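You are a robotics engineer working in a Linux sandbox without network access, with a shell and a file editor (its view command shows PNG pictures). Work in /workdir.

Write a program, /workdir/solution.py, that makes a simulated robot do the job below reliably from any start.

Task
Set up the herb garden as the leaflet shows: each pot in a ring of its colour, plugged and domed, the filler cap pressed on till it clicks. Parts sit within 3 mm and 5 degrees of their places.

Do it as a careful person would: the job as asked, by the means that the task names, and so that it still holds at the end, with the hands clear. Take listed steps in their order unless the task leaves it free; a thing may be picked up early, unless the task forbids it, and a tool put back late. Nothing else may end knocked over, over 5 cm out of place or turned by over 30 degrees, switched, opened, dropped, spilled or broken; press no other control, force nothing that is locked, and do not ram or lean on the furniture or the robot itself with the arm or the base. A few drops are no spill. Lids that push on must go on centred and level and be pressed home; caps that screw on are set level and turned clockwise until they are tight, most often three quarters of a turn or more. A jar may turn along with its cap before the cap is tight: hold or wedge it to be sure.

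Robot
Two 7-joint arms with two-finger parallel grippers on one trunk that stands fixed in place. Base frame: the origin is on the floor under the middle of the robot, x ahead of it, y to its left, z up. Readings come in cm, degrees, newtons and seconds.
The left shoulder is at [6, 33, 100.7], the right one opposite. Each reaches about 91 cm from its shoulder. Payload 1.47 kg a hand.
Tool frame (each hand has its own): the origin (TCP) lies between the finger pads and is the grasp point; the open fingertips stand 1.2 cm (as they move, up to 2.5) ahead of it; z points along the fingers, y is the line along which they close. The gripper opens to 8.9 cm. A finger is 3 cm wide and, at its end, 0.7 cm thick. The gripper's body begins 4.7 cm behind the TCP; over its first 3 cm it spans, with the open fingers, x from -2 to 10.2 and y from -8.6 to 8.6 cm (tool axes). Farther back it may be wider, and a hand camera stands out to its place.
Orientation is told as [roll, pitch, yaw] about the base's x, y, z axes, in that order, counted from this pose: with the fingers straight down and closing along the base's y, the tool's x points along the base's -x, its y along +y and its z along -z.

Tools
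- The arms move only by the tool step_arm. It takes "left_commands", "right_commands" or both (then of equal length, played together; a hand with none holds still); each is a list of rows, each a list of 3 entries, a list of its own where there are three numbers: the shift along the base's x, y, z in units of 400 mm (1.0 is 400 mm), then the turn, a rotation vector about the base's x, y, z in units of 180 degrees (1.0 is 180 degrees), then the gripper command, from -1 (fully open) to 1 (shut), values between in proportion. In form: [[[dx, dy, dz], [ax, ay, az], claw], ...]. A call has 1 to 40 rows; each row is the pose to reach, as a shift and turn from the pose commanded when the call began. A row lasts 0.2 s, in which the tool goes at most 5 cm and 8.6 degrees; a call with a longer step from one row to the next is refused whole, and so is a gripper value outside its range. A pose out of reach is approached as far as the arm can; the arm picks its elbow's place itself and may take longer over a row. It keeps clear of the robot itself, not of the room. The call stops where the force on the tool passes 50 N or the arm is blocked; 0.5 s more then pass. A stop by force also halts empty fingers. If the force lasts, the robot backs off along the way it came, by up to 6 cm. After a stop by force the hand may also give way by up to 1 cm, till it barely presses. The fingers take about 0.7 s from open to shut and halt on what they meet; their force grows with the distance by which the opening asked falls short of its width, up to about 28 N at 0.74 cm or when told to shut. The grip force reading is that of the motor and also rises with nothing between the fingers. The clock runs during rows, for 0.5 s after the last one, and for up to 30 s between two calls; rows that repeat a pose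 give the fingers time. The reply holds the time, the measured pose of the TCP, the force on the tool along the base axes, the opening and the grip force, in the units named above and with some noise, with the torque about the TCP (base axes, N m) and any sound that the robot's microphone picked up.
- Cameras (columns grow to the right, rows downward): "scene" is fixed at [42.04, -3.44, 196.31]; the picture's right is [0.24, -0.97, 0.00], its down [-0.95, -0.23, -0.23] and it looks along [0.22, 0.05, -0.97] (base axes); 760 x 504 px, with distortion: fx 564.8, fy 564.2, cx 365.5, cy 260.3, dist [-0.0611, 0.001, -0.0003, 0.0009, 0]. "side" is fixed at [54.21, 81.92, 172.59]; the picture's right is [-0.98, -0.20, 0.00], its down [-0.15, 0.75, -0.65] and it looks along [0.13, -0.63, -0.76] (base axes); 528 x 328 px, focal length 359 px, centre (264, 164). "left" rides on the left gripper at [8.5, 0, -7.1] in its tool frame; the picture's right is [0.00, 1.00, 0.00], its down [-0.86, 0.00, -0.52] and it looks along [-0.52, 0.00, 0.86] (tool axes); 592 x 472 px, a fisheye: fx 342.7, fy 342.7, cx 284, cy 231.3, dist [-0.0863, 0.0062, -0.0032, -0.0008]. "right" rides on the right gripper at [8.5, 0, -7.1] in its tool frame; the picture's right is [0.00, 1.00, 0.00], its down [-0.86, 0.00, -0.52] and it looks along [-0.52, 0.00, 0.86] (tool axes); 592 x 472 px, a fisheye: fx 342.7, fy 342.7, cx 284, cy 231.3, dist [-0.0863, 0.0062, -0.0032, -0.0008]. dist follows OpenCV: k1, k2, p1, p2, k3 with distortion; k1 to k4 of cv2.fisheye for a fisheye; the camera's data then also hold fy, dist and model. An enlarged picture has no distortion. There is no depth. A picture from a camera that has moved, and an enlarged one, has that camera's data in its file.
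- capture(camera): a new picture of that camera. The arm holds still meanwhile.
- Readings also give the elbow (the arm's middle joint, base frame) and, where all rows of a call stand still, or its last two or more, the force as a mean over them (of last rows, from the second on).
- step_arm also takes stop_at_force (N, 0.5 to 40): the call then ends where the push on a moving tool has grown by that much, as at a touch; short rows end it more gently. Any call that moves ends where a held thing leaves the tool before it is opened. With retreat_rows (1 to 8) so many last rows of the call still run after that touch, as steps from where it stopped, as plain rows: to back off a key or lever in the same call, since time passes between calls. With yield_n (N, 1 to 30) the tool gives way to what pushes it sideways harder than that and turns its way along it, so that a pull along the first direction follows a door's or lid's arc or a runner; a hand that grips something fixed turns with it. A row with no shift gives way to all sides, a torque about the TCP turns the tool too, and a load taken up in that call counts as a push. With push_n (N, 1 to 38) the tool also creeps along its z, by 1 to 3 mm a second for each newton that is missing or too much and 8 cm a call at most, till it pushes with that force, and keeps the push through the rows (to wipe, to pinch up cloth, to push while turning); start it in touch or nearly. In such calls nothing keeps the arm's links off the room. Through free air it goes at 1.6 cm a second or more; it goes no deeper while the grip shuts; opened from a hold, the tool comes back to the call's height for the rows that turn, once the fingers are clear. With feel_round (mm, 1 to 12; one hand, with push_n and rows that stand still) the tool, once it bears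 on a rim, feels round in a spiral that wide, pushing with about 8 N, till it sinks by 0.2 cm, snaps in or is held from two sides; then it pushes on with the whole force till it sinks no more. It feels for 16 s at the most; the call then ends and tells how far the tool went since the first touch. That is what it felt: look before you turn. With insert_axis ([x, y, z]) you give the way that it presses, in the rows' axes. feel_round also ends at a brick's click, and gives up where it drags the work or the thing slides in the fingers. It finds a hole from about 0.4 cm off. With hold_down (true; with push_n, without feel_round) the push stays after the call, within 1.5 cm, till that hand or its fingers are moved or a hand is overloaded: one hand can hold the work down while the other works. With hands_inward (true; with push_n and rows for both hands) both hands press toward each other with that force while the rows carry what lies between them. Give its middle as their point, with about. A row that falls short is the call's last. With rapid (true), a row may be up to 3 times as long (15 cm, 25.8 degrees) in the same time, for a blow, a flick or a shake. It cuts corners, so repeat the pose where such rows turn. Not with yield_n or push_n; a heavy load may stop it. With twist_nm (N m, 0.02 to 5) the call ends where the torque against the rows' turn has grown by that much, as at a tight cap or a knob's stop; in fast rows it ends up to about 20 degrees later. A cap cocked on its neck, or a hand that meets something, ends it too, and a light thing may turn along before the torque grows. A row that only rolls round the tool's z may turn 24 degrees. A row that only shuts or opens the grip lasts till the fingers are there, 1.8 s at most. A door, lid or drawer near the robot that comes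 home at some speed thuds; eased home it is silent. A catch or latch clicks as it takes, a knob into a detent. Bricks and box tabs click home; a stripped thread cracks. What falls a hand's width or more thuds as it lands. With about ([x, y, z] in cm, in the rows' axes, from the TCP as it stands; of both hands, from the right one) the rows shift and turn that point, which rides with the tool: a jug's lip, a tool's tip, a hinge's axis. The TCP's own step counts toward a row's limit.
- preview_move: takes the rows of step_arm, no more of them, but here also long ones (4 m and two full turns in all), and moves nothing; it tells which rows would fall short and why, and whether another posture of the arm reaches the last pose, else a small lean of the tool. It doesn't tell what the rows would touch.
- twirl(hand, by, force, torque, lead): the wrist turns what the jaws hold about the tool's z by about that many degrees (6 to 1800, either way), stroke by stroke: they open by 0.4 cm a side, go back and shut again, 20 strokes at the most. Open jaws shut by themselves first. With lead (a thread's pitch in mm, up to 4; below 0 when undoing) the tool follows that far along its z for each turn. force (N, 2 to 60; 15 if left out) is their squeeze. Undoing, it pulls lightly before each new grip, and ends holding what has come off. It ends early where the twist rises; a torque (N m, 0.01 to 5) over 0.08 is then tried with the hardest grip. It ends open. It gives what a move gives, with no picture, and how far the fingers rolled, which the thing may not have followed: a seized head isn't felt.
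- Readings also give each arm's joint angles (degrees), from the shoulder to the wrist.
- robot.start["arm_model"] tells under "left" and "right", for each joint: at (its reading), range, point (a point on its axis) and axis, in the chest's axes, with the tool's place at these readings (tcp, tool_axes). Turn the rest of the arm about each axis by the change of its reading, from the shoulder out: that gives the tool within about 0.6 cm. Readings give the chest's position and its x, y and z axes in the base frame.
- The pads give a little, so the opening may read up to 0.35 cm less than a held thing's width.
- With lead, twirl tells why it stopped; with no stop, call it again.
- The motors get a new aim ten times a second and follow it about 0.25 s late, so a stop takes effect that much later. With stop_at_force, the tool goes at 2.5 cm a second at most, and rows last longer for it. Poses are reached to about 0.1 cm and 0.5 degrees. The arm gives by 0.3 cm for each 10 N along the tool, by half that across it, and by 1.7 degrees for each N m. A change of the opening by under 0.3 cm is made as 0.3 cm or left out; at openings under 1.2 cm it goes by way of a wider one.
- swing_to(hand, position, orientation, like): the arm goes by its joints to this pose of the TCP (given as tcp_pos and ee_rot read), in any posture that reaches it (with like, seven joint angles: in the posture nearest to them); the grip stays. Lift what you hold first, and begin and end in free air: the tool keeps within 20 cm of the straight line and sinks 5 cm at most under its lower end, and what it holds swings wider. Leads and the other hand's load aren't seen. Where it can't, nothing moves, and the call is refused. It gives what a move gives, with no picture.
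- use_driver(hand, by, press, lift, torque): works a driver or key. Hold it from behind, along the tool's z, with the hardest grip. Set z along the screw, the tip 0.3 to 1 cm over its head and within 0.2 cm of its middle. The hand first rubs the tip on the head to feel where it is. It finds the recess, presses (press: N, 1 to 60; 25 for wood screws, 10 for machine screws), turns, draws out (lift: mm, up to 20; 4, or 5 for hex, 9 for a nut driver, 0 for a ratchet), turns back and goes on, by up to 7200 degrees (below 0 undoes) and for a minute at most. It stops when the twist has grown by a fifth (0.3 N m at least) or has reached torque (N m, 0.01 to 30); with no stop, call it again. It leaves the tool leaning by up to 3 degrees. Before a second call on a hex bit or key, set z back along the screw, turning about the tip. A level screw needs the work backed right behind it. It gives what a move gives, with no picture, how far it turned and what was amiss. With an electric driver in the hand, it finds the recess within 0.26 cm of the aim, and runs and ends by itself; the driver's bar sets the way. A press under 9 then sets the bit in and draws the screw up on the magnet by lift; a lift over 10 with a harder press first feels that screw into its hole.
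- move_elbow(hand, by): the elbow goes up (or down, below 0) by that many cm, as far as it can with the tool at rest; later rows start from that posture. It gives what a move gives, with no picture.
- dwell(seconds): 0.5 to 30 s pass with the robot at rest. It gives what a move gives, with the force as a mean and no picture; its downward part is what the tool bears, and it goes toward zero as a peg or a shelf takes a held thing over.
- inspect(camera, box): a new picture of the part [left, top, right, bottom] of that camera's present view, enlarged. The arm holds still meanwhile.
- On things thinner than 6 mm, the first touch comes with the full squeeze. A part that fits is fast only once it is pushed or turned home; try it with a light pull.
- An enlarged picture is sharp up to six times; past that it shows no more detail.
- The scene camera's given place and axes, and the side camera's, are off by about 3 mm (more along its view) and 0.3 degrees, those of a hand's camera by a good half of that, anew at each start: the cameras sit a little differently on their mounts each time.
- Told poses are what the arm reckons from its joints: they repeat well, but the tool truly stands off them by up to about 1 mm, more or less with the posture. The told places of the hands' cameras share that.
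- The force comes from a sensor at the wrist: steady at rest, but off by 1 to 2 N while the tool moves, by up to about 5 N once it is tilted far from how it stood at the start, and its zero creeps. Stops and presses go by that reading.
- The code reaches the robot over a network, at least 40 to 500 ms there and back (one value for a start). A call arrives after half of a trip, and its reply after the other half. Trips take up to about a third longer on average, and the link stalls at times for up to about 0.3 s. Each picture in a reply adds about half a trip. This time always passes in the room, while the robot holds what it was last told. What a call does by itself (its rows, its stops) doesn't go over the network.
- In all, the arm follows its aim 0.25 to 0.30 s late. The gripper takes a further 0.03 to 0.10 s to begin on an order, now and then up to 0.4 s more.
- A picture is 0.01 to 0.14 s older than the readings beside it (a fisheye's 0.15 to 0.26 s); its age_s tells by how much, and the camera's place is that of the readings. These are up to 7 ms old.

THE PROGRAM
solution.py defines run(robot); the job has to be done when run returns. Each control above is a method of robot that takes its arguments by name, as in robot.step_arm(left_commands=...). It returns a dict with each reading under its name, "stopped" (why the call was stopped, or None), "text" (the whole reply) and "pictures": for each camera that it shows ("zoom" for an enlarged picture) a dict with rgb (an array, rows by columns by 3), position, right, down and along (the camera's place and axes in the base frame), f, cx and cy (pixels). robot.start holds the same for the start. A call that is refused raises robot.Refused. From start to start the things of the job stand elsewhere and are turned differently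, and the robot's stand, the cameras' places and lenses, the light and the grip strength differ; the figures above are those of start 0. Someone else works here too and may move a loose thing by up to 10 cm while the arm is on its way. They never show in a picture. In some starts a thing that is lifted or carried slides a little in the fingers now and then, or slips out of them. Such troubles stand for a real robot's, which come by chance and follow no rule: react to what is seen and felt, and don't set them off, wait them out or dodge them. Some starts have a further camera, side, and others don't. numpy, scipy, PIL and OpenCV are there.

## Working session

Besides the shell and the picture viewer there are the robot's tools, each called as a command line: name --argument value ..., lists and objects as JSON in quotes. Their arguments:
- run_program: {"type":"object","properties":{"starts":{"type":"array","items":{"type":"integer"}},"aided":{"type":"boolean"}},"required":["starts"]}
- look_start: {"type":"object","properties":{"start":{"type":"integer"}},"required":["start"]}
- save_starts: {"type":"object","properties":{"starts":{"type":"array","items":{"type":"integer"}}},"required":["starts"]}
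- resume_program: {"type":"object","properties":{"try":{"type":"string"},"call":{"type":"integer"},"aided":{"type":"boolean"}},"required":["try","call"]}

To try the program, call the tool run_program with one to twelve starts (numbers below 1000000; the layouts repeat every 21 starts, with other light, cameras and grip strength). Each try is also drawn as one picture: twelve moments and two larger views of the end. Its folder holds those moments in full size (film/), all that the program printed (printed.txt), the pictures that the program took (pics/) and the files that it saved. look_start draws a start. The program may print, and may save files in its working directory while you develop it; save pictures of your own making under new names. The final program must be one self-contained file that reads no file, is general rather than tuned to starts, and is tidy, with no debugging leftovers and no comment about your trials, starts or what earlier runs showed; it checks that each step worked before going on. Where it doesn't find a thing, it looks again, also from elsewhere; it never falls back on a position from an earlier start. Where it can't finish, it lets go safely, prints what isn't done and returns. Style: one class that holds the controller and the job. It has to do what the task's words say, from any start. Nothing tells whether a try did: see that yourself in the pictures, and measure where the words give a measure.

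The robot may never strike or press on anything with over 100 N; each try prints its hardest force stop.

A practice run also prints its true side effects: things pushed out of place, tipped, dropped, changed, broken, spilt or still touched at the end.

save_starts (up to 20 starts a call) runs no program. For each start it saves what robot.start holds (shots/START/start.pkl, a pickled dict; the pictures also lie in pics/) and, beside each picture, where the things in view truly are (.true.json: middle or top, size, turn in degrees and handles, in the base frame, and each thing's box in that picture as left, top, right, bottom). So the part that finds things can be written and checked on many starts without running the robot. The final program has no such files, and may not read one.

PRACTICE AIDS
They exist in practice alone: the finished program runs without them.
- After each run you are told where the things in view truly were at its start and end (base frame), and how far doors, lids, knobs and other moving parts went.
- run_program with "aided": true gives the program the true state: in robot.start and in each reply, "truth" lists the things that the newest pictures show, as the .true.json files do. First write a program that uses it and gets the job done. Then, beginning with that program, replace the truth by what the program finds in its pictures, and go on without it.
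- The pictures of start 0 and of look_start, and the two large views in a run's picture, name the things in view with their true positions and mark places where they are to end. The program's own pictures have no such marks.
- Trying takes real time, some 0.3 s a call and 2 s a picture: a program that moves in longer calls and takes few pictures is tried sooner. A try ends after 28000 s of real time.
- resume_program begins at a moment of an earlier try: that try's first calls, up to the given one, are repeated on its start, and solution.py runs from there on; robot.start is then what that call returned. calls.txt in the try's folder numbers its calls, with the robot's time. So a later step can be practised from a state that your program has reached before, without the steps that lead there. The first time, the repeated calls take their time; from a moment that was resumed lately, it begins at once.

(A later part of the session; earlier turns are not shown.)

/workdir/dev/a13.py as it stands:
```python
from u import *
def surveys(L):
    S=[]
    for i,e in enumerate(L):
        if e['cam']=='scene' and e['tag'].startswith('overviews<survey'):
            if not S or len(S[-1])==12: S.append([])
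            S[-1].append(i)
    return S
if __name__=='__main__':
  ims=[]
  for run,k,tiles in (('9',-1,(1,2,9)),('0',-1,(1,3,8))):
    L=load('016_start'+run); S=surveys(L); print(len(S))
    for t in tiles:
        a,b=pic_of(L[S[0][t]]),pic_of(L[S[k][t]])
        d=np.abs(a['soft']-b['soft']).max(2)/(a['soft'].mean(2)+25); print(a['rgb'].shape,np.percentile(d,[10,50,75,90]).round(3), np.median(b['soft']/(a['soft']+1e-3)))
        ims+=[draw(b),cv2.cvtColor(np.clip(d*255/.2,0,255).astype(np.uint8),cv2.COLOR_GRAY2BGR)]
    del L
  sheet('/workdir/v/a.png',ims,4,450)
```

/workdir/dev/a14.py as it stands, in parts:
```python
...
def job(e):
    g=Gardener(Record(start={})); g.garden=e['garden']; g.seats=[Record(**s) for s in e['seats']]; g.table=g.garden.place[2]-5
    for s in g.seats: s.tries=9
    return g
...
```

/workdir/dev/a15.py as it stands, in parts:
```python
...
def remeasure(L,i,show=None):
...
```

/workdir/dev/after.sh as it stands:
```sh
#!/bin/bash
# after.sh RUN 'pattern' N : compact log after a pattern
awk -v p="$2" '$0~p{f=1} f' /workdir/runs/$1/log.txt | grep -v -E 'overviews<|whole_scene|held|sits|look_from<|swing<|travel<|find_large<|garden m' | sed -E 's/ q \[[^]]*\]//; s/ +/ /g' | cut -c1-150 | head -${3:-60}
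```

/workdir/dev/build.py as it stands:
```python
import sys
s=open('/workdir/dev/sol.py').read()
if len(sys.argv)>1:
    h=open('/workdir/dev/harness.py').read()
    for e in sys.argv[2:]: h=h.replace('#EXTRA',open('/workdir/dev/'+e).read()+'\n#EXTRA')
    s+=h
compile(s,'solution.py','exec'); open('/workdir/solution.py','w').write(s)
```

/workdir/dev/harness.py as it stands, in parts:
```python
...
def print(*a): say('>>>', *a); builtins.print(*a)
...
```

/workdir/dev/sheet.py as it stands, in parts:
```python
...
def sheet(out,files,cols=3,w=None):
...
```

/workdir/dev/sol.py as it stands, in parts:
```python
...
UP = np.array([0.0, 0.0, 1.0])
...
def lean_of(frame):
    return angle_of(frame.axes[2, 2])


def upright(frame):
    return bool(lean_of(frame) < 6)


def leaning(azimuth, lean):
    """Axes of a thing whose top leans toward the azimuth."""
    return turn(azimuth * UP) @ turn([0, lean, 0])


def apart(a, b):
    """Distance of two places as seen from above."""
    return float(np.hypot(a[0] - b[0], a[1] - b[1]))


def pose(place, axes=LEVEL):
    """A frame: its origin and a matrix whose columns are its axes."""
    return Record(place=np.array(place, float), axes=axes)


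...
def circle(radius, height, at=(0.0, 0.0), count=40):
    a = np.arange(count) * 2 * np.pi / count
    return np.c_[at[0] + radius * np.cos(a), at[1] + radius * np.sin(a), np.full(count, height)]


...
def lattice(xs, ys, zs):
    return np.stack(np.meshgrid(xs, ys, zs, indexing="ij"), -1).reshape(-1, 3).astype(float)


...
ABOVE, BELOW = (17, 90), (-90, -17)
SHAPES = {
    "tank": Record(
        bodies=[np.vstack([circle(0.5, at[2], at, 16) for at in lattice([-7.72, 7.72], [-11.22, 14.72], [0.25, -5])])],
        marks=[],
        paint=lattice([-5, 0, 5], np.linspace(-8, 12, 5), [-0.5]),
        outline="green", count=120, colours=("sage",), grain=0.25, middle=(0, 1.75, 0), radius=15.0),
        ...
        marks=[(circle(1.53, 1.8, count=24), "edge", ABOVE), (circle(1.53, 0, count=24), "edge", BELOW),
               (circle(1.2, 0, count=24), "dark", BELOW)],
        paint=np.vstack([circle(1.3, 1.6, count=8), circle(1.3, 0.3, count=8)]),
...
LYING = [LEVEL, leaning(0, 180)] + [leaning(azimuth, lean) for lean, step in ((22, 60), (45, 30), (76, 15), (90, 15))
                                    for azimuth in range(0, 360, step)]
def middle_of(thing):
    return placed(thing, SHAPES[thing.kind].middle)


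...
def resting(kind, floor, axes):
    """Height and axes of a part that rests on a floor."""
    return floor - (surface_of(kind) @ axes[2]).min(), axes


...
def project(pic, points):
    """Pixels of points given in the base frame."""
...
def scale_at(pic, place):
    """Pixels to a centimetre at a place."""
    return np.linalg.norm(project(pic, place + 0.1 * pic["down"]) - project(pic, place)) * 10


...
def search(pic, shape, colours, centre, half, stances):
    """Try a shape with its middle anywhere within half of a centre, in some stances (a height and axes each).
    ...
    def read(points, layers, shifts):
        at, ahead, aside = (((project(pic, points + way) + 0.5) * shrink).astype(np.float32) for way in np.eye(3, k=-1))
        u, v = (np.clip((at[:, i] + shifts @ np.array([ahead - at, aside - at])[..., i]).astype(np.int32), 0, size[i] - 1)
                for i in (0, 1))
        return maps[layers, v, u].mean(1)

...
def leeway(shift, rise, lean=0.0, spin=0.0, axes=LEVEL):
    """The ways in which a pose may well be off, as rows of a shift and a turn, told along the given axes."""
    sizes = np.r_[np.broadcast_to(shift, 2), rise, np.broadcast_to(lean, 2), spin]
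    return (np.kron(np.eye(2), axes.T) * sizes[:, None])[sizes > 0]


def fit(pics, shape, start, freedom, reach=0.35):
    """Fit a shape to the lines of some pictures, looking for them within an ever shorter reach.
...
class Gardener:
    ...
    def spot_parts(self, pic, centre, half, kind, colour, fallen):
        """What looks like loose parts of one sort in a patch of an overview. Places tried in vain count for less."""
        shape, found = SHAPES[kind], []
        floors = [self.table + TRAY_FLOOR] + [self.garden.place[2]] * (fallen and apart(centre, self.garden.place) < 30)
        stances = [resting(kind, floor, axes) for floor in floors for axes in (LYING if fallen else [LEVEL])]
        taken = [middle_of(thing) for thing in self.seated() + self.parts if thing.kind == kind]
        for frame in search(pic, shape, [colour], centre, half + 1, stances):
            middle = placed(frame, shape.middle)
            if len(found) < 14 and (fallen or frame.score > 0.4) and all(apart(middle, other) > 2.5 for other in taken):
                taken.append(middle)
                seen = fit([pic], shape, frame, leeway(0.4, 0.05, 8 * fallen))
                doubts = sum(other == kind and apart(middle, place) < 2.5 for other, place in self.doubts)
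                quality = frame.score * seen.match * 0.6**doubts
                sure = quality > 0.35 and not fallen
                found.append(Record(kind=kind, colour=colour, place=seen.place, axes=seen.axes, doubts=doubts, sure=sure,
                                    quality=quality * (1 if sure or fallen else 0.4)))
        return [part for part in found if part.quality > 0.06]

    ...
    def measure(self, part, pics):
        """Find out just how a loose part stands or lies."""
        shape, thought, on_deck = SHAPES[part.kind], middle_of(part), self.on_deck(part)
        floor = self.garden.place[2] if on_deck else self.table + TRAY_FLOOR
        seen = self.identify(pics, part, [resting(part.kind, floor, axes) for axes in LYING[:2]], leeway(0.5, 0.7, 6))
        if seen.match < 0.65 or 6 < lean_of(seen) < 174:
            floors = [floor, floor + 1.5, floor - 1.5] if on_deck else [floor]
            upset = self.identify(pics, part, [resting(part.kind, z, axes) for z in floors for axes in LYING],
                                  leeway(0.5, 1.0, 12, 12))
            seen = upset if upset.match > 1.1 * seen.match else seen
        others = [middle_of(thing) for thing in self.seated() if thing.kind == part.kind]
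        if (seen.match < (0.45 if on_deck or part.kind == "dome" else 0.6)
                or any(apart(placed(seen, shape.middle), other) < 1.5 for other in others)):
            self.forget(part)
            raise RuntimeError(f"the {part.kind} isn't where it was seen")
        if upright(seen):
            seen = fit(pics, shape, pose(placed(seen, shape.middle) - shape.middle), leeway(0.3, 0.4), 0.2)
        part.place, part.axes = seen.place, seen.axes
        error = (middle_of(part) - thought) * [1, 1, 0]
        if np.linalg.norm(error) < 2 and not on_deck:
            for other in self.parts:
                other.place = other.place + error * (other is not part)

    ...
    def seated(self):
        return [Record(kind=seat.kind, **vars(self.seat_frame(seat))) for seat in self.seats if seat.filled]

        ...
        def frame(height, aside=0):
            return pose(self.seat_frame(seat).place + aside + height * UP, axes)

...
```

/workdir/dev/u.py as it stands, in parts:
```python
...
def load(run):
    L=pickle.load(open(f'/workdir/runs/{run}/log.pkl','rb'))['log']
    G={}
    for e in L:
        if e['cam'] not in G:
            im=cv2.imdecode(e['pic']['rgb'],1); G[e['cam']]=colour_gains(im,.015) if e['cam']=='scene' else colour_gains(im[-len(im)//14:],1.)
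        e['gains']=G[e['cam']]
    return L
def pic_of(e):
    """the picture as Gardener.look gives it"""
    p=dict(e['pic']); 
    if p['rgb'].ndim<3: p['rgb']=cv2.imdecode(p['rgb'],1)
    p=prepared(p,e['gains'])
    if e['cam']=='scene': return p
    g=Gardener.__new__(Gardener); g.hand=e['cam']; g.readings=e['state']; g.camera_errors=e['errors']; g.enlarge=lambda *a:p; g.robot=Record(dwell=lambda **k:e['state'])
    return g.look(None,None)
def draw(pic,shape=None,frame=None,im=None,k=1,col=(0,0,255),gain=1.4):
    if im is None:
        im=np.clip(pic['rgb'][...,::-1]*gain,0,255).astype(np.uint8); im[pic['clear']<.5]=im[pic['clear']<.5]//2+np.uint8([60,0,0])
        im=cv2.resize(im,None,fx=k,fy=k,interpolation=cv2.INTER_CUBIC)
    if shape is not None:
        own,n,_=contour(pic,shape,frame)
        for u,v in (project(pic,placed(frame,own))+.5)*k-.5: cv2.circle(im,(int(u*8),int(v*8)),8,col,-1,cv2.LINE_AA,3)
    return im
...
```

```bash
cd /workdir/dev && cat > a16.py <<'E'
from a15 import *
ims=[]
for run,ii in (('0',(357,359)),('3',(340,338))):
    L=load('016_start'+run)
    for i in ii:
        kind,old,R,part,ok,t,pics=remeasure(L,i)
        f=part
        if lean_of(part)<10:
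            f=fit(pics,SHAPES['cap'],pose(part.place+1.8*UP,leaning(0,180)),leeway(.5,.7,6),.6); print(f.match,f.support)
            print([(round(x.score,2),round(lean_of(x))) for x in search(pics[-1],SHAPES['cap'],['blue'],middle_of(part),3.5,[resting('cap',76.4,a) for a in LYING[:2]])])
        for p in pics:
            im=draw(p,SHAPES['cap'],f,k=3,gain=1.6); u,v=(project(p,middle_of(part))*3).astype(int); ims.append(im[max(v-300,0):v+300,max(u-300,0):u+300])
sheet('/workdir/v/a.png',ims,4,450)
E
python3 a16.py
```

```text
0.8894230769230769 185.0
[(1.0, 0), (1.0, 180)]
0.8846153846153846 184.0
[(1.0, 0), (1.0, 180)]
```

View /workdir/v/a.png

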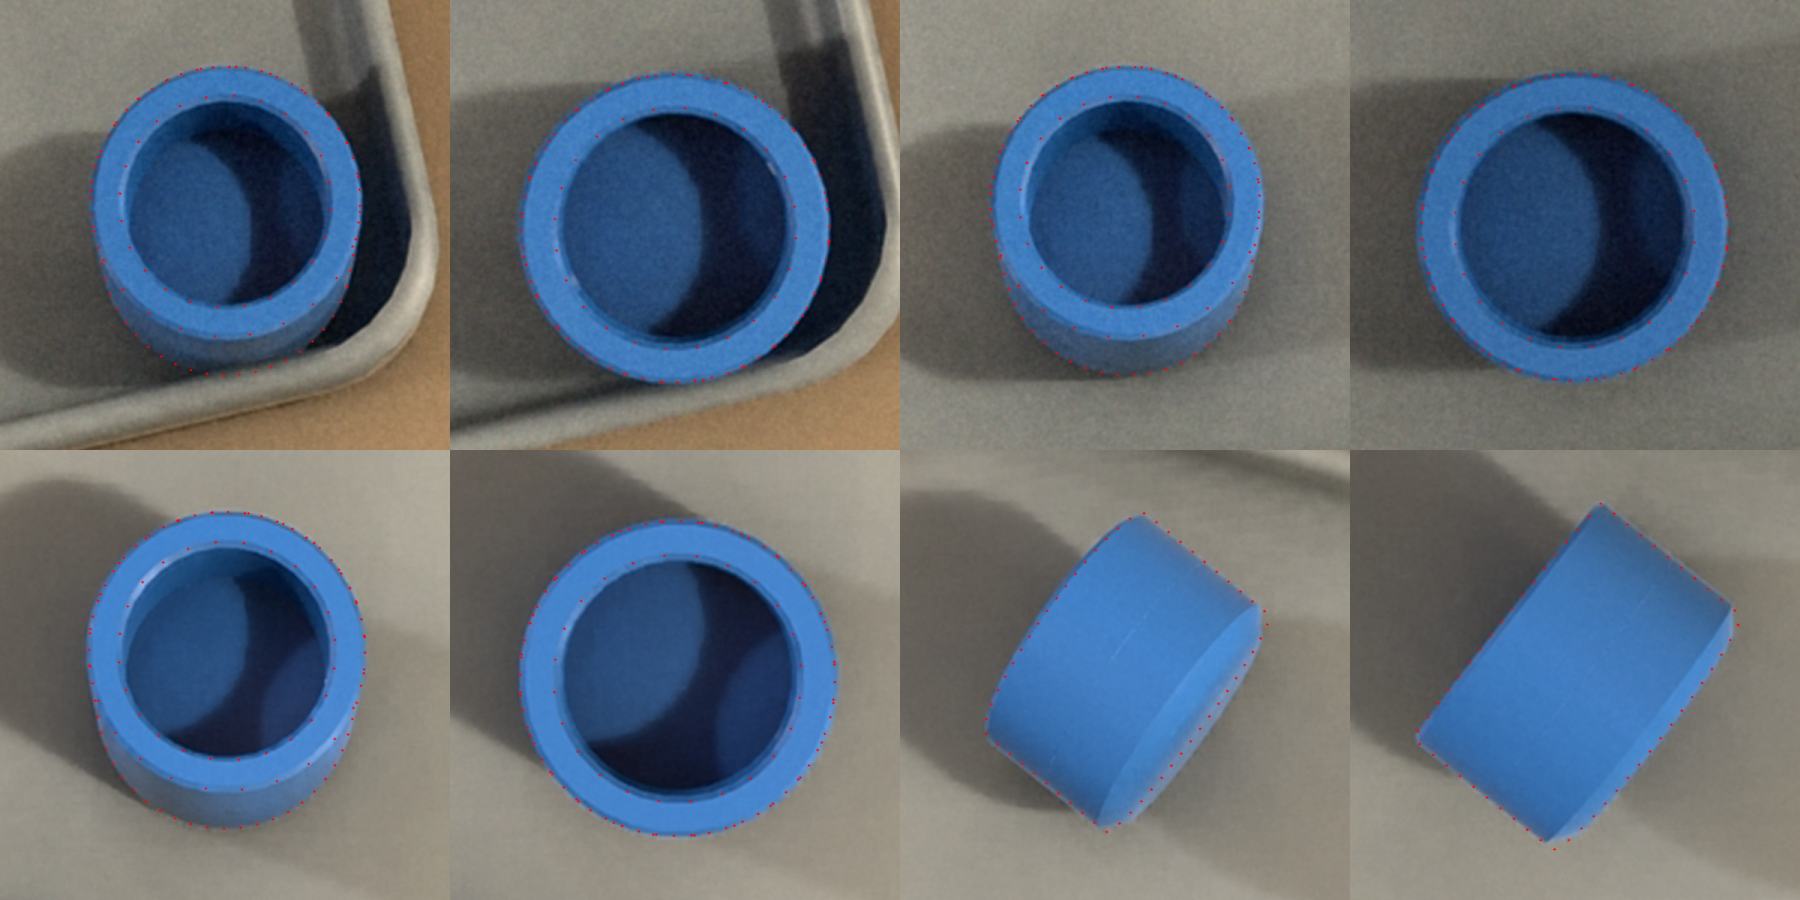

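```bash
cd /workdir/dev && python3 - <<'E'
s=open('sol.py').read()
def rep(a,b,n=1):
    global s
    assert s.count(a)==n,(a,s.count(a)); s=s.replace(a,b)
rep('(circle(1.2, 0, count=24), "dark", BELOW)','(circle(1.14, 0.05, count=48), "dark", BELOW)')
rep('''        if (seen.match < (0.45 if on_deck or part.kind == "dome" else 0.6)
''','''        if (seen.match < (0.5 if on_deck or upright(seen) else 0.62)
''')
open('sol.py','w').write(s)
E
(python3 a15.py 016_start0 015_start7 015_start6 > /tmp/o1 2>&1 & python3 a15.py 016_start3 015_start17 015_start10 > /tmp/o2 2>&1; wait; cat /tmp/o1 /tmp/o2 | sed -E 's/ +/ /g' | grep -E 'cap|start|min'); python3 - <<'E'
from a14 import *
L=load('016_start3'); S=surveys(L)
g=job(L[S[5][0]]); tiles=lattice([60,84],np.arange(-54,67,24),[g.table+2])
c=[p for t,i in zip(tiles,S[5]) for p in g.spot_parts(pic_of(L[i]),t,12,'dome','pale',False)]
print([(np.round(p.place).tolist(),round(p.quality,2)) for p in sorted(c,key=lambda p:-p.quality)[:6]], [np.round(t.place,1).tolist() for t in g.seated() if t.kind=='dome'])
E
./after.sh 016_start3 'TEST DROP dome' 200 | grep -A3 survey | grep dome | head
```

```text
016_start0
 339 cap old 1.00 l0 -> 1.00/n160/l0 ok [ 64.1 -41.1 77.3] 
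 357 cap old 0.99 l0 -> 0.97/n249/l179 ok [ 62.6 -43.1 77.4] 
 359 cap old 0.98 l1 -> 0.98/n250/l179 ok [ 64.2 -41.2 77.4] 
 361 cap old 0.98 l1 -> 0.95/n244/l179 ok [ 62.6 -43.5 77.4] 
 363 cap old 0.93 l1 -> 0.96/n246/l179 ok [ 62.7 -43.3 77.4] 
 365 cap old 0.99 l0 -> 0.95/n244/l179 ok [ 62.6 -43.3 77.4] 
 367 cap old 0.94 l3 -> 0.95/n242/l180 ok [ 62.7 -43.2 77.4] 
 369 cap old 0.97 l0 -> 0.96/n245/l180 ok [ 62.7 -43.2 77.4] 
 371 cap old 0.94 l3 -> 0.94/n240/l177 ok [ 62.8 -43.2 77.4] 
 min upright {'pot': 0.91, 'plug': 0.97, 'dome': 0.7}
015_start7
 103 cap old 0.96 l1 -> 0.96/n154/l1 ok [ 56.4 -42.1 77.1] 
 min upright {'pot': 0.92, 'plug': 0.98, 'dome': 0.66}
015_start6
 103 cap old 0.99 l0 -> 1.00/n159/l0 ok [ 63.1 -42.3 77.3] 
 min upright {'pot': 0.9, 'plug': 0.98, 'dome': 0.68}
016_start3
 320 cap old 1.00 l1 -> 0.97/n155/l1 ok [ 58.7 -37.7 77.3] 
 338 cap old 0.84 l88 -> 0.25/n39/l4 0.85/n95/l88 ok [ 66.6 -13.1 78. ] 
 340 cap old 0.99 l1 -> 0.98/n252/l179 ok [59. -9.5 77.4] 
 358 cap old 0.99 l1 -> 0.99/n253/l179 ok [59. -9.5 77.4] 
 377 cap old 0.99 l0 -> 0.97/n249/l180 ok [58.9 -9.5 77.3] 
 424 cap old 0.99 l1 -> 0.99/n253/l179 ok [58.8 -9.4 77.4] 
 min upright {'pot': 0.9, 'plug': 0.96, 'dome': 0.73}
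015_start17
 103 cap old 0.93 l1 -> 0.96/n154/l2 ok [ 57.6 -35. 77.3] 
 min upright {'pot': 0.91, 'plug': 0.91, 'dome': 0.71}
015_start10
 103 cap old 0.99 l0 -> 0.99/n159/l0 ok [ 67.4 -35.5 77.2] 
 min upright {'pot': 0.91, 'plug': 0.93, 'dome': 0.69}
[([82.0, 24.0, 76.0], 0.36), ([59.0, -25.0, 76.0], 0.12)] [[80.2, 22.3, 81.2], [72.4, 22.4, 81.2], [80.1, 14.8, 81.2], [72.3, 14.9, 81.2], [80.1, 7.3, 81.2]]
 pale dome [67.3, -32.3, 78.7] lean 0 q 0.51 
 pale dome [70.2, 19.5, 79.5] lean 76 q 0.46 
 pale dome [81.5, 24.4, 78.7] lean 0 q 0.36 
 pale dome [70.3, 3.4, 79.5] lean 76 q 0.44 
 pale dome [69.1, 21.9, 84.0] lean 76 q 0.45 
 pale dome [69.1, 16.4, 84.0] lean 76 q 0.44 
 pale dome [69.2, 11.3, 84.0] lean 76 q 0.44 
 pale dome [70.2, 24.4, 79.5] lean 76 q 0.44 
 pale dome [65.3, 12.2, 84.0] lean 78 q 0.38 
 pale dome [60.2, 2.4, 79.5] lean 79 q 0.36 
```

```bash
cd /workdir/dev && python3 - <<'E'
s=open('sol.py').read()
def rep(a,b,n=1):
    global s
    assert s.count(a)==n,(a,s.count(a)); s=s.replace(a,b)
rep('''        taken = [middle_of(thing) for thing in self.seated() + self.parts if thing.kind == kind]
''','''        taken = [project(pic, middle_of(thing)) for thing in self.seated() + self.parts if thing.kind == kind]
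''')
rep('''            if len(found) < 14 and (fallen or frame.score > 0.4) and all(apart(middle, other) > 2.5 for other in taken):
                taken.append(middle)
''','''            pixel, near = project(pic, middle), 2.5 * scale_at(pic, middle)
            if len(found) < 14 and (fallen or frame.score > 0.4) and all(apart(pixel, other) > near for other in taken):
                taken.append(pixel)
''')
open('sol.py','w').write(s)
E
python3 a14.py 3:3-5 && python3 build.py dev x_drop.py; rm -rf ../runs/016*/pics ../runs/015*/pics ../runs/014*/pics; df -h /workdir | tail -1
```

```text
3 [12, 44, 74, 90, 144, 165, 181, 198, 215, 232, 249, 266, 283, 302, 323, 344, 362, 381, 395, 428, 442, 472]
  survey at 165 26s sure 1/2 minq 0.88
      ('dome', 'pale') [58, -25, 79] l29 q0.37 | [58, -29, 79] l90 q0.07
/dev/vda        252G  5.1G   77G   7% /
```

run_program --starts '[9,0,1,3,4,12]' --aided true

```text
start 9: the program ran to its end; ended at 959 s after 777 calls; force stops 0; side effects: none; picture: runs/017_start9/film.png
truly, at the start (base frame, cm): herb garden tank middle [76.2, 13.0, 78.7], turned -90.0 degrees; pot deck middle [78.2, 43.0, 79.3], turned -90.0 degrees; green net pot middle [58.0, 52.0, 78.5], turned -90.0 degrees; peat plug middle [62.1, 23.5, 78.9], turned -90.0 degrees; grow dome middle [64.7, -7.4, 78.7], turned 64.0 degrees; yellow net pot middle [58.0, 34.0, 78.5], turned -90.0 degrees; peat plug middle [57.3, 19.5, 78.9], turned -90.0 degrees; grow dome middle [68.1, -16.3, 78.7], turned 75.0 degrees; purple net pot middle [65.2, 43.0, 78.5], turned -90.0 degrees; peat plug middle [58.1, 14.3, 78.9], turned -79.0 degrees; grow dome middle [60.5, -19.3, 78.7], turned -86.0 degrees; purple net pot middle [65.2,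 52.0, 78.5], turned -90.0 degrees; peat plug middle [52.6, 13.9, 78.5], turned -4.0 degrees; grow dome middle [68.2, -24.2, 78.7], turned -86.0 degrees; green net pot middle [65.2, 34.0, 78.5], turned -90.0 degrees; peat plug middle [62.1, 7.5, 78.9], turned -90.0 degrees
truly, at the end (base frame, cm): herb garden tank middle [76.1, 13.0, 78.7], turned -90.0 degrees; pot deck middle [76.2, 13.0, 82.1], turned -90.0 degrees; green net pot middle [80.2, 22.5, 80.3], turned -118.0 degrees; peat plug middle [80.2, 22.5, 81.1], turned -88.0 degrees; grow dome middle [80.3, 22.5, 83.6], turned 84.0 degrees; yellow net pot middle [72.4, 7.5, 80.3], turned -90.0 degrees; peat plug middle [72.3, 7.6, 81.1], turned 116.0 degrees; grow dome middle [72.4, 22.5, 83.6], turned 105.0 degrees; purple net pot middle [72.4, 22.5, 80.3], turned -111.0 degrees; peat plug middle [72.4, 22.5, 81.1], turned -68.0 degrees; grow dome middle [80.2, 14.9, 83.6], turned -55.0 degrees; purple net pot middle [80.2, 7.5, 80.3], turned 92.0 degrees; peat plug middle [80.2, 15.0, 81.1], turned 5.0 degrees; grow dome middle [72.3, 7.5, 83.6], turned -167.0 degrees; green net pot middle [72.4, 14.9, 80.3], turned -117.0 degrees; peat plug middle [72.3, 15.0, 81.1], turned -94.0 degrees
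TEST DROP pot [70.0, 31.0, 90.0]
Looking again: the pot slipped out of the fingers.
TEST DROP plug [62.0, 21.0, 91.0]
Looking again: the plug slipped out of the fingers.
TEST DROP dome [71.0, 2.0, 91.0]
Looking again: the dome slipped out of the fingers.
Looking again: the right hand didn't get where it was sent.
Looking again: the right hand didn't get where it was sent.
The herb garden is set up.

start 0: the program ran to its end; ended at 1141 s after 878 calls; force stops 0; side effects: none; picture: runs/017_start0/film.png
truly, at the start (base frame, cm): herb garden tank middle [81.2, 8.0, 78.7], turned -90.0 degrees; pot deck middle [83.2, 38.0, 79.3], turned -90.0 degrees; green net pot middle [63.0, 47.0, 78.5], turned -90.0 degrees; peat plug middle [65.2, 17.9, 78.9], turned -85.0 degrees; grow dome middle [63.1, -11.6, 78.7], turned -88.0 degrees; yellow net pot middle [62.9, 28.0, 78.5], turned 0.0 degrees; peat plug middle [60.8, 13.5, 78.9], turned -85.0 degrees; grow dome middle [70.7, -16.7, 78.7], turned -88.0 degrees; purple net pot middle [70.2, 38.0, 78.5], turned -90.0 degrees; peat plug middle [65.9, 10.0, 78.9], turned -85.0 degrees; grow dome middle [63.5, -22.4, 78.7], turned -88.0 degrees; purple net pot middle [70.2, 47.0, 78.5], turned -90.0 degrees; peat plug middle [61.4, 5.6, 78.9], turned -85.0 degrees; grow dome middle [71.1, -27.5, 78.7], turned -88.0 degrees; green net pot middle [70.2, 29.0, 78.5], turned -90.0 degrees; peat plug middle [66.5, 2.0, 78.9], turned -85.0 degrees
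truly, at the end (base frame, cm): herb garden tank middle [81.2, 8.0, 78.7], turned -90.0 degrees; pot deck middle [81.1, 8.0, 82.1], turned -90.0 degrees; green net pot middle [85.2, 17.6, 80.3], turned -105.0 degrees; peat plug middle [85.1, 17.6, 81.1], turned -41.0 degrees; grow dome middle [85.2, 17.6, 83.6], turned -57.0 degrees; yellow net pot middle [77.2, 2.5, 80.3], turned 2.0 degrees; peat plug middle [77.3, 17.7, 81.1], turned -77.0 degrees; grow dome middle [77.2, 2.5, 83.6], turned -45.0 degrees; purple net pot middle [85.0, 2.5, 80.3], turned -51.0 degrees; peat plug middle [85.1, 10.1, 81.1], turned -85.0 degrees; grow dome middle [77.3, 17.6, 83.6], turned -57.0 degrees; purple net pot middle [77.3, 17.6, 80.3], turned -57.0 degrees; peat plug middle [77.3, 10.0, 81.1], turned -75.0 degrees; grow dome middle [85.1, 10.1, 83.6], turned -25.0 degrees; green net pot middle [77.3, 10.1, 80.3], turned -111.0 degrees; peat plug middle [85.1, 2.5, 81.1], turned -74.0 degrees
TEST DROP pot [77.0, 17.0, 90.0]
Looking again: the pot slipped out of the fingers.
Looking again: the pot isn't where it was seen.
TEST DROP plug [85.0, 18.0, 91.0]
Looking again: the plug slipped out of the fingers.
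TEST DROP dome [74.0, 0.0, 91.0]
Looking again: the dome slipped out of the fingers.
TEST DROP cap [69.0, -26.0, 91.0]
Looking again: the cap slipped out of the fingers.
The herb garden is set up.

start 1: the program ran to its end; ended at 1377 s after 907 calls; force stops 0; side effects: none; picture: runs/017_start1/film.png
truly, at the start (base frame, cm): herb garden tank middle [76.2, 8.0, 78.7], turned -90.0 degrees; pot deck middle [77.2, 37.8, 79.3], turned -91.0 degrees; green net pot middle [57.1, 47.1, 78.5], turned -91.0 degrees; peat plug middle [62.1, 18.5, 78.9], turned -90.0 degrees; grow dome middle [59.0, -11.7, 78.7], turned -90.0 degrees; yellow net pot middle [56.9, 29.1, 78.5], turned -91.0 degrees; peat plug middle [56.5, 12.8, 78.9], turned 171.0 degrees; grow dome middle [66.5, -17.0, 78.7], turned -90.0 degrees; purple net pot middle [64.2, 38.0, 78.5], turned -91.0 degrees; peat plug middle [62.1, 10.5, 78.9], turned -90.0 degrees; grow dome middle [59.3, -19.0, 78.7], turned 104.0 degrees; purple net pot middle [64.3, 47.0, 78.5], turned -91.0 degrees; peat plug middle [57.3, 6.5, 78.9], turned -90.0 degrees; grow dome middle [66.5, -27.8, 78.7], turned -90.0 degrees; green net pot middle [64.1, 29.0, 78.5], turned -91.0 degrees; peat plug middle [62.1, 2.5, 78.9], turned -90.0 degrees
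truly, at the end (base frame, cm): herb garden tank middle [76.2, 8.0, 78.7], turned -90.0 degrees; pot deck middle [76.2, 7.9, 82.1], turned -90.0 degrees; green net pot middle [80.1, 17.4, 80.3], turned -120.0 degrees; peat plug middle [80.2, 17.4, 81.1], turned -88.0 degrees; grow dome middle [80.1, 17.4, 83.6], turned -60.0 degrees; yellow net pot middle [72.3, 2.4, 80.3], turned -91.0 degrees; peat plug middle [72.3, 17.4, 81.1], turned -178.0 degrees; grow dome middle [72.3, 2.4, 83.6], turned -107.0 degrees; purple net pot middle [72.3, 17.3, 80.3], turned -101.0 degrees; peat plug middle [72.2, 2.4, 81.1], turned -165.0 degrees; grow dome middle [72.3, 17.3, 83.6], turned 134.0 degrees; purple net pot middle [80.1, 2.4, 80.3], turned -154.0 degrees; peat plug middle [80.2, 10.0, 81.1], turned -81.0 degrees; grow dome middle [80.2, 10.0, 83.6], turned -40.0 degrees; green net pot middle [72.2, 9.8, 80.3], turned -112.0 degrees; peat plug middle [72.3, 9.9, 81.1], turned -80.0 degrees
TEST DROP deck [76.0, 11.0, 88.0]
Looking again: the deck slipped out of the fingers.
TEST DROP pot [71.0, 22.0, 90.0]
Looking again: the pot slipped out of the fingers.
TEST DROP plug [73.0, 10.0, 92.0]
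Looking again: the plug slipped out of the fingers.
TEST DROP dome [68.0, -8.0, 92.0]
Looking again: the dome slipped out of the fingers.
Looking again: the right hand didn't get where it was sent.
Looking again: the right hand didn't get where it was sent.
TEST DROP cap [63.0, -30.0, 91.0]
Looking again: the cap slipped out of the fingers.
The herb garden is set up.

start 3: the program ran to its end; ended at 1065 s after 877 calls; force stops 0; side effects: laser key was pressed out of turn; picture: runs/017_start3/film.png
truly, at the start (base frame, cm): herb garden tank middle [76.2, 13.0, 78.7], turned -90.0 degrees; pot deck middle [78.2, 43.0, 79.3], turned -90.0 degrees; green net pot middle [58.0, 52.0, 78.5], turned -90.0 degrees; peat plug middle [62.1, 23.5, 78.9], turned -90.0 degrees; grow dome middle [59.0, -9.5, 78.7], turned 72.0 degrees; yellow net pot middle [57.7, 35.8, 78.5], turned 169.0 degrees; peat plug middle [57.3, 19.5, 78.9], turned -90.0 degrees; grow dome middle [66.3, -11.1, 78.7], turned -87.0 degrees; purple net pot middle [65.2, 43.0, 78.5], turned -90.0 degrees; peat plug middle [62.1, 15.5, 78.9], turned -90.0 degrees; grow dome middle [59.2, -16.8, 78.7], turned -87.0 degrees; purple net pot middle [65.2, 52.0, 78.5], turned -90.0 degrees; peat plug middle [57.3, 11.5, 78.9], turned -90.0 degrees; grow dome middle [66.8, -21.9, 78.7], turned -87.0 degrees; green net pot middle [65.2, 34.0, 78.5], turned -90.0 degrees; peat plug middle [62.1, 7.5, 78.9], turned -90.0 degrees
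truly, at the end (base frame, cm): herb garden tank middle [76.1, 12.9, 78.7], turned -90.0 degrees; pot deck middle [76.1, 12.9, 82.1], turned -90.0 degrees; green net pot middle [80.1, 22.4, 80.3], turned -113.0 degrees; peat plug middle [72.4, 7.4, 81.1], turned 117.0 degrees; grow dome middle [80.1, 22.4, 83.6], turned 101.0 degrees; yellow net pot middle [72.3, 7.4, 80.3], turned 168.0 degrees; peat plug middle [80.2, 22.3, 81.1], turned -88.0 degrees; grow dome middle [72.2, 22.4, 83.6], turned -57.0 degrees; purple net pot middle [80.1, 7.5, 80.3], turned -86.0 degrees; peat plug middle [72.4, 22.4, 81.1], turned -85.0 degrees; grow dome middle [80.0, 14.8, 83.6], turned -55.0 degrees; purple net pot middle [72.2, 22.4, 80.3], turned -117.0 degrees; peat plug middle [80.1, 14.9, 81.1], turned -81.0 degrees; grow dome middle [72.3, 14.9, 83.6], turned -67.0 degrees; green net pot middle [72.3, 14.9, 80.3], turned -111.0 degrees; peat plug middle [72.2, 14.9, 81.1], turned -92.0 degrees
TEST DROP pot [72.0, 27.0, 91.0]
Looking again: the pot slipped out of the fingers.
TEST DROP plug [76.0, 23.0, 91.0]
Looking again: the plug slipped out of the fingers.
TEST DROP dome [71.0, -7.0, 91.0]
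Looking again: the dome slipped out of the fingers.
TEST DROP cap [61.0, -30.0, 91.0]
Looking again: the cap slipped out of the fingers.
Looking again: the right hand didn't get where it was sent.
Looking again: the right hand didn't get where it was sent.
The herb garden is set up.

start 4: the program ran to its end; ended at 1983 s after 1402 calls; force stops 0; side effects: gd dome4 on the floor; picture: runs/017_start4/film.png
truly, at the start (base frame, cm): herb garden tank middle [81.2, 13.0, 78.7], turned -90.0 degrees; pot deck middle [83.2, 43.0, 79.3], turned -90.0 degrees; green net pot middle [63.0, 52.0, 78.5], turned -90.0 degrees; peat plug middle [67.1, 23.5, 78.9], turned -90.0 degrees; grow dome middle [63.8, -8.4, 78.7], turned -85.0 degrees; yellow net pot middle [63.0, 34.0, 78.5], turned -90.0 degrees; peat plug middle [62.3, 19.5, 78.9], turned -90.0 degrees; grow dome middle [71.6, -13.1, 78.7], turned -85.0 degrees; purple net pot middle [70.2, 43.0, 78.5], turned -90.0 degrees; peat plug middle [67.1, 15.5, 78.9], turned -90.0 degrees; grow dome middle [63.8, -17.3, 78.7], turned 40.0 degrees; purple net pot middle [70.2, 52.0, 78.5], turned -90.0 degrees; peat plug middle [62.3, 11.5, 78.9], turned -90.0 degrees; grow dome middle [72.9, -21.3, 78.7], turned -22.0 degrees; green net pot middle [70.2, 34.0, 78.5], turned -90.0 degrees; peat plug middle [67.1, 7.5, 78.9], turned -90.0 degrees
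truly, at the end (base frame, cm): herb garden tank middle [81.1, 13.1, 78.7], turned -90.0 degrees; pot deck middle [81.1, 13.0, 82.1], turned -90.0 degrees; green net pot middle [85.1, 22.5, 80.3], turned -115.0 degrees; peat plug middle [85.1, 22.4, 81.1], turned -94.0 degrees; grow dome middle [85.1, 22.5, 83.6], turned -55.0 degrees; yellow net pot middle [77.2, 7.6, 80.3], turned -85.0 degrees; peat plug middle [77.0, 22.4, 81.1], turned -84.0 degrees; grow dome middle [77.3, 22.4, 83.6], turned -55.0 degrees; purple net pot middle [77.2, 22.5, 80.3], turned -115.0 degrees; peat plug middle [84.9, 15.0, 81.1], turned -80.0 degrees; grow dome middle [85.0, 14.9, 83.6], turned 69.0 degrees; purple net pot middle [85.0, 7.4, 80.3], turned -10.0 degrees; peat plug middle [77.5, 15.1, 82.8], turned -156.0 degrees; grow dome middle [85.0, 7.4, 83.6], turned 17.0 degrees; green net pot middle [77.3, 14.9, 80.3], turned -155.0 degrees; peat plug middle [77.2, 7.4, 81.1], turned -173.0 degrees
TEST DROP pot [73.0, 39.0, 90.0]
Looking again: the pot slipped out of the fingers.
Looking again: the fingers missed the plug.
TEST DROP plug [77.0, 15.0, 92.0]
Looking again: the plug slipped out of the fingers.
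Looking again: the plug doesn't go in.
Looking again: the fingers missed the plug.
Looking again: the plug doesn't go in.
Looking again: the fingers missed the plug.
Looking again: the fingers missed the plug.
Looking again: the fingers missed the plug.
Looking again: the fingers missed the plug.
Looking again: the fingers missed the plug.
Looking again: the fingers missed the plug.
TEST DROP dome [69.0, -13.0, 92.0]
Looking again: the dome slipped out of the fingers.
TEST DROP cap [72.0, -14.0, 91.0]
Looking again: the cap slipped out of the fingers.
Looking again: there is no way to take the cap as it lies.
Not done: a plug isn't in its seat; a dome isn't in its seat.

start 12: the program ran to its end; ended at 1179 s after 774 calls; force stops 0; side effects: none; picture: runs/017_start12/film.png
truly, at the start (base frame, cm): herb garden tank middle [81.2, 13.0, 78.7], turned -90.0 degrees; pot deck middle [83.2, 43.0, 79.3], turned -90.0 degrees; green net pot middle [63.0, 52.0, 78.5], turned -90.0 degrees; peat plug middle [65.8, 23.2, 78.9], turned -85.0 degrees; grow dome middle [66.2, -6.5, 78.7], turned -91.0 degrees; yellow net pot middle [63.0, 34.0, 78.5], turned -90.0 degrees; peat plug middle [61.3, 18.8, 78.9], turned -85.0 degrees; grow dome middle [72.8, -14.7, 78.7], turned -85.0 degrees; purple net pot middle [70.2, 43.0, 78.5], turned -90.0 degrees; peat plug middle [66.5, 15.3, 78.9], turned -85.0 degrees; grow dome middle [66.0, -17.3, 78.7], turned -91.0 degrees; purple net pot middle [70.2, 52.0, 78.5], turned -90.0 degrees; peat plug middle [62.0, 10.9, 78.9], turned -85.0 degrees; grow dome middle [72.7, -25.5, 78.7], turned 93.0 degrees; green net pot middle [70.2, 34.0, 78.5], turned -90.0 degrees; peat plug middle [67.1, 7.3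, 78.9], turned -85.0 degrees
truly, at the end (base frame, cm): herb garden tank middle [81.2, 13.0, 78.7], turned -90.0 degrees; pot deck middle [81.3, 13.1, 82.1], turned -90.0 degrees; green net pot middle [85.3, 22.6, 80.3], turned -119.0 degrees; peat plug middle [85.3, 22.7, 81.1], turned -85.0 degrees; grow dome middle [77.5, 7.6, 83.6], turned 55.0 degrees; yellow net pot middle [77.5, 7.6, 80.3], turned -90.0 degrees; peat plug middle [77.4, 22.6, 81.1], turned -85.0 degrees; grow dome middle [85.3, 22.6, 83.6], turned -75.0 degrees; purple net pot middle [85.2, 7.5, 80.3], turned -123.0 degrees; peat plug middle [85.3, 15.2, 81.1], turned -76.0 degrees; grow dome middle [77.6, 22.7, 83.6], turned -60.0 degrees; purple net pot middle [77.5, 22.6, 80.3], turned -119.0 degrees; peat plug middle [77.5, 7.6, 81.1], turned -166.0 degrees; grow dome middle [85.2, 15.1, 83.6], turned 159.0 degrees; green net pot middle [77.3, 15.1, 80.3], turned -102.0 degrees; peat plug middle [77.4, 15.2, 81.1], turned -77.0 degrees
TEST DROP pot [85.0, 15.0, 91.0]
Looking again: the pot slipped out of the fingers.
TEST DROP plug [70.0, 13.0, 92.0]
Looking again: the plug slipped out of the fingers.
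TEST DROP dome [78.0, 12.0, 90.0]
Looking again: the dome slipped out of the fingers.
The herb garden is set up.
```

```bash
cd /workdir
grep -h MAXRSS runs/017*/log.txt | tr '\n' ' '; echo; for s in 9 1 3; do echo "-- $s"; grep -B7 "didn't get where" runs/017_start$s/log.txt | grep -v held | sed -E 's/ +/ /g' | cut -c1-210 | head -16; done; echo; dev/after.sh 017_start3 'TEST DROP pot' 40 | grep -v -E 'lean 0 q' | head -30; grep HEARD runs/017_start3/log.txt | sed -E 's/ q \[[^]]*\]//; s/ +/ /g' | cut -c1-170
```

```text
MAXRSS 367 cpu 120.006282082 MAXRSS 390 cpu 153.894372276 MAXRSS 359 cpu 115.052211919 MAXRSS 382 cpu 127.79418307 MAXRSS 623 cpu 468.431935001 MAXRSS 383 cpu 110.052861283 
-- 9
 travel<set_down<fill r [60.63, -19.38, 82.3] w 4.88 10.2 F [-0.1, 0.1, -0.1] q [3, 75, 50, 32, 134, -85, -160] t 825.5 
 lower<set_down<fill r [60.68, -19.32, 81.5] w 4.85 9.6 F [0.4, -0.3, -0.3] q [3, 75, 50, 32, 134, -84, -160] t 826.9 STOP stopped in row 4 (right hand): the force on the tool changed by as much as 
== lower [0.0s] dz 1.21
 release<set_down<fill r [60.59, -19.34, 81.53] w 5.72 0.0 F [-0.1, -0.1, 0.1] q [2, 74, 50, 35, 134, -84, -159] t 828.1 
 release<set_down<fill r [60.45, -19.4, 86.01] w 5.72 0.0 F [0.6, 0.2, -0.4] q [5, 75, 57, 25, 128, -92, -161] t 829.5 
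>>> Looking again: the right hand didn't get where it was sent.
 travel<park<use r [60.35, -19.41, 88.31] w 5.72 0.0 F [0.0, -0.3, 0.0] q [4, 72, 59, 27, 127, -93, -160] t 830.5 
>>> Looking again: the right hand didn't get where it was sent.
-- 1
== lower [0.0s] dz 0.98
 release<set_down<fill r [59.63, -19.07, 81.43] w 5.71 0.0 F [0.3, 0.0, -0.4] q [4, 76, 51, 33, 132, -86, -163] t 1128.2 
 release<set_down<fill r [59.53, -19.17, 86.09] w 5.71 0.0 F [0.5, -0.2, -0.4] q [5, 75, 58, 27, 127, -93, -164] t 1129.8 
== fill [3.6s] pale dome False

 travel<park<use r [59.41, -19.16, 87.29] w 5.71 0.0 F [0.4, 0.1, -0.3] q [5, 74, 60, 28, 126, -94, -163] t 1130.9 
>>> Looking again: the right hand didn't get where it was sent.
 travel<park<use r [59.3, -19.23, 88.73] w 5.71 0.1 F [0.3, 0.0, -0.3] q [4, 72, 61, 28, 125, -95, -163] t 1132.0 
>>> Looking again: the right hand didn't get where it was sent.
-- 3
== lower [0.0s] dz 0.95
 release<set_down<fill r [59.48, -16.84, 80.22] w 3.84 0.2 F [0.2, -0.1, -0.9] q [2, 80, 69, 37, 113, -89, -162] t 992.5 
 release<set_down<fill r [59.33, -16.87, 86.28] w 3.84 0.1 F [0.2, -0.1, -1.0] q [6, 77, 71, 29, 113, -95, -166] t 994.2 
== fill [3.0s] blue cap False

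 travel<park<use r [59.33, -16.87, 86.26] w 3.84 0.0 F [0.2, 0.0, -1.0] q [6, 77, 71, 29, 113, -95, -166] t 995.0 
>>> Looking again: the right hand didn't get where it was sent.
 travel<park<use r [59.13, -16.81, 87.47] w 3.84 0.0 F [0.1, 0.1, -0.6] q [4, 72, 63, 36, 122, -92, -164] t 995.8 
>>> Looking again: the right hand didn't get where it was sent.

>>> TEST DROP pot [72.0, 27.0, 91.0]
>>> Looking again: the pot slipped out of the fingers.
== survey [12.5s] 
 purple pot [67.5, 55.1, 78.9] lean 72 q 0.73? 
 PIC 67 fill<attempt<fill_seats left
 PIC 68 fill<attempt<fill_seats left
== identify [0.1s] pot m 0.29 n 74 [68.06, 55.14, 76.51] lean 6.0 err [-0.08, -0.12] dz 1.81 truetilt 72
== identify [0.4s] pot m 0.80 n 110 [69.25, 53.15, 78.03] lean 73.5 err [-0.18, 0.2] dz 3.33 truetilt 72
== choose [1.1s] pot left cost 10.95 az/tilt [(-59, 64), (20, -10)] to [65.2, 52.0, 76.3] lean 0
 take<fill<attempt l [67.09, 56.99, 79.94] w 6.66 0.1 F [0.1, 1.5, 0.3] t 233.9 STOP stopped in row 12 (left hand): the force on the tool changed by a
 take<fill<attempt l [67.07, 56.96, 80.01] w 6.66 0.1 F [0.4, 1.3, -0.1] t 234.9 
 take<fill<attempt l [67.07, 56.97, 80.05] w 5.13 9.4 F [-0.1, 1.1, -0.4] t 236.1 
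 lower<set_down<fill l [65.78, 52.1, 81.13] w 5.13 9.1 F [0.2, -0.1, 0.3] t 245.8 STOP stopped in row 7 (left hand): the force on the tool changed by 
== lower [0.0s] dz 0.03
 release<set_down<fill l [65.86, 52.05, 81.15] w 5.95 0.0 F [0.4, -0.2, -0.1] t 247.0 
 release<set_down<fill l [65.86, 52.13, 87.19] w 5.95 0.1 F [0.4, -0.1, -0.4] t 248.6 
== fill [1.7s] purple pot False

 PIC 69 fill<attempt<fill_seats left
 PIC 70 fill<attempt<fill_seats left
== identify [0.1s] pot m 0.93 n 240 [65.29, 51.76, 76.3] lean 0.7 err [0.08, -0.01] dz -0.10 truetilt 0
 fit measure<fill<attempt pot m 0.93 n 239 moved [-0.0, 0.01, -0.01] [0.0, 0.0, 0.0] err [0.08, 0.01] dz -0.11 truetilt 0
== choose [0.2s] pot left cost 0.24 az/tilt [(20, 30), (-20, 30)] to [80.1, 7.3, 78.1] lean 0
 take<fill<attempt l [65.14, 51.76, 82.35] w 5.75 0.0 F [0.0, 0.2, -0.2] t 261.6 
 take<fill<attempt l [65.14, 51.76, 82.37] w 4.22 11.4 F [-0.1, 0.0, 0.1] t 262.9 
 PIC 71 insert<fill<attempt left
 take<fill<attempt l [67.09, 56.99, 79.94] w 6.66 0.1 F [0.1, 1.5, 0.3] t 233.9 STOP stopped in row 12 (left hand): the force on the tool changed by as much as HEARD clic
 press_cap<attempt<fill_seats l [72.53, 1.72, 85.59] w 0.0 21.3 F [-5.1, 3.3, 11.9] t 1053.7 HEARD snap 
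```

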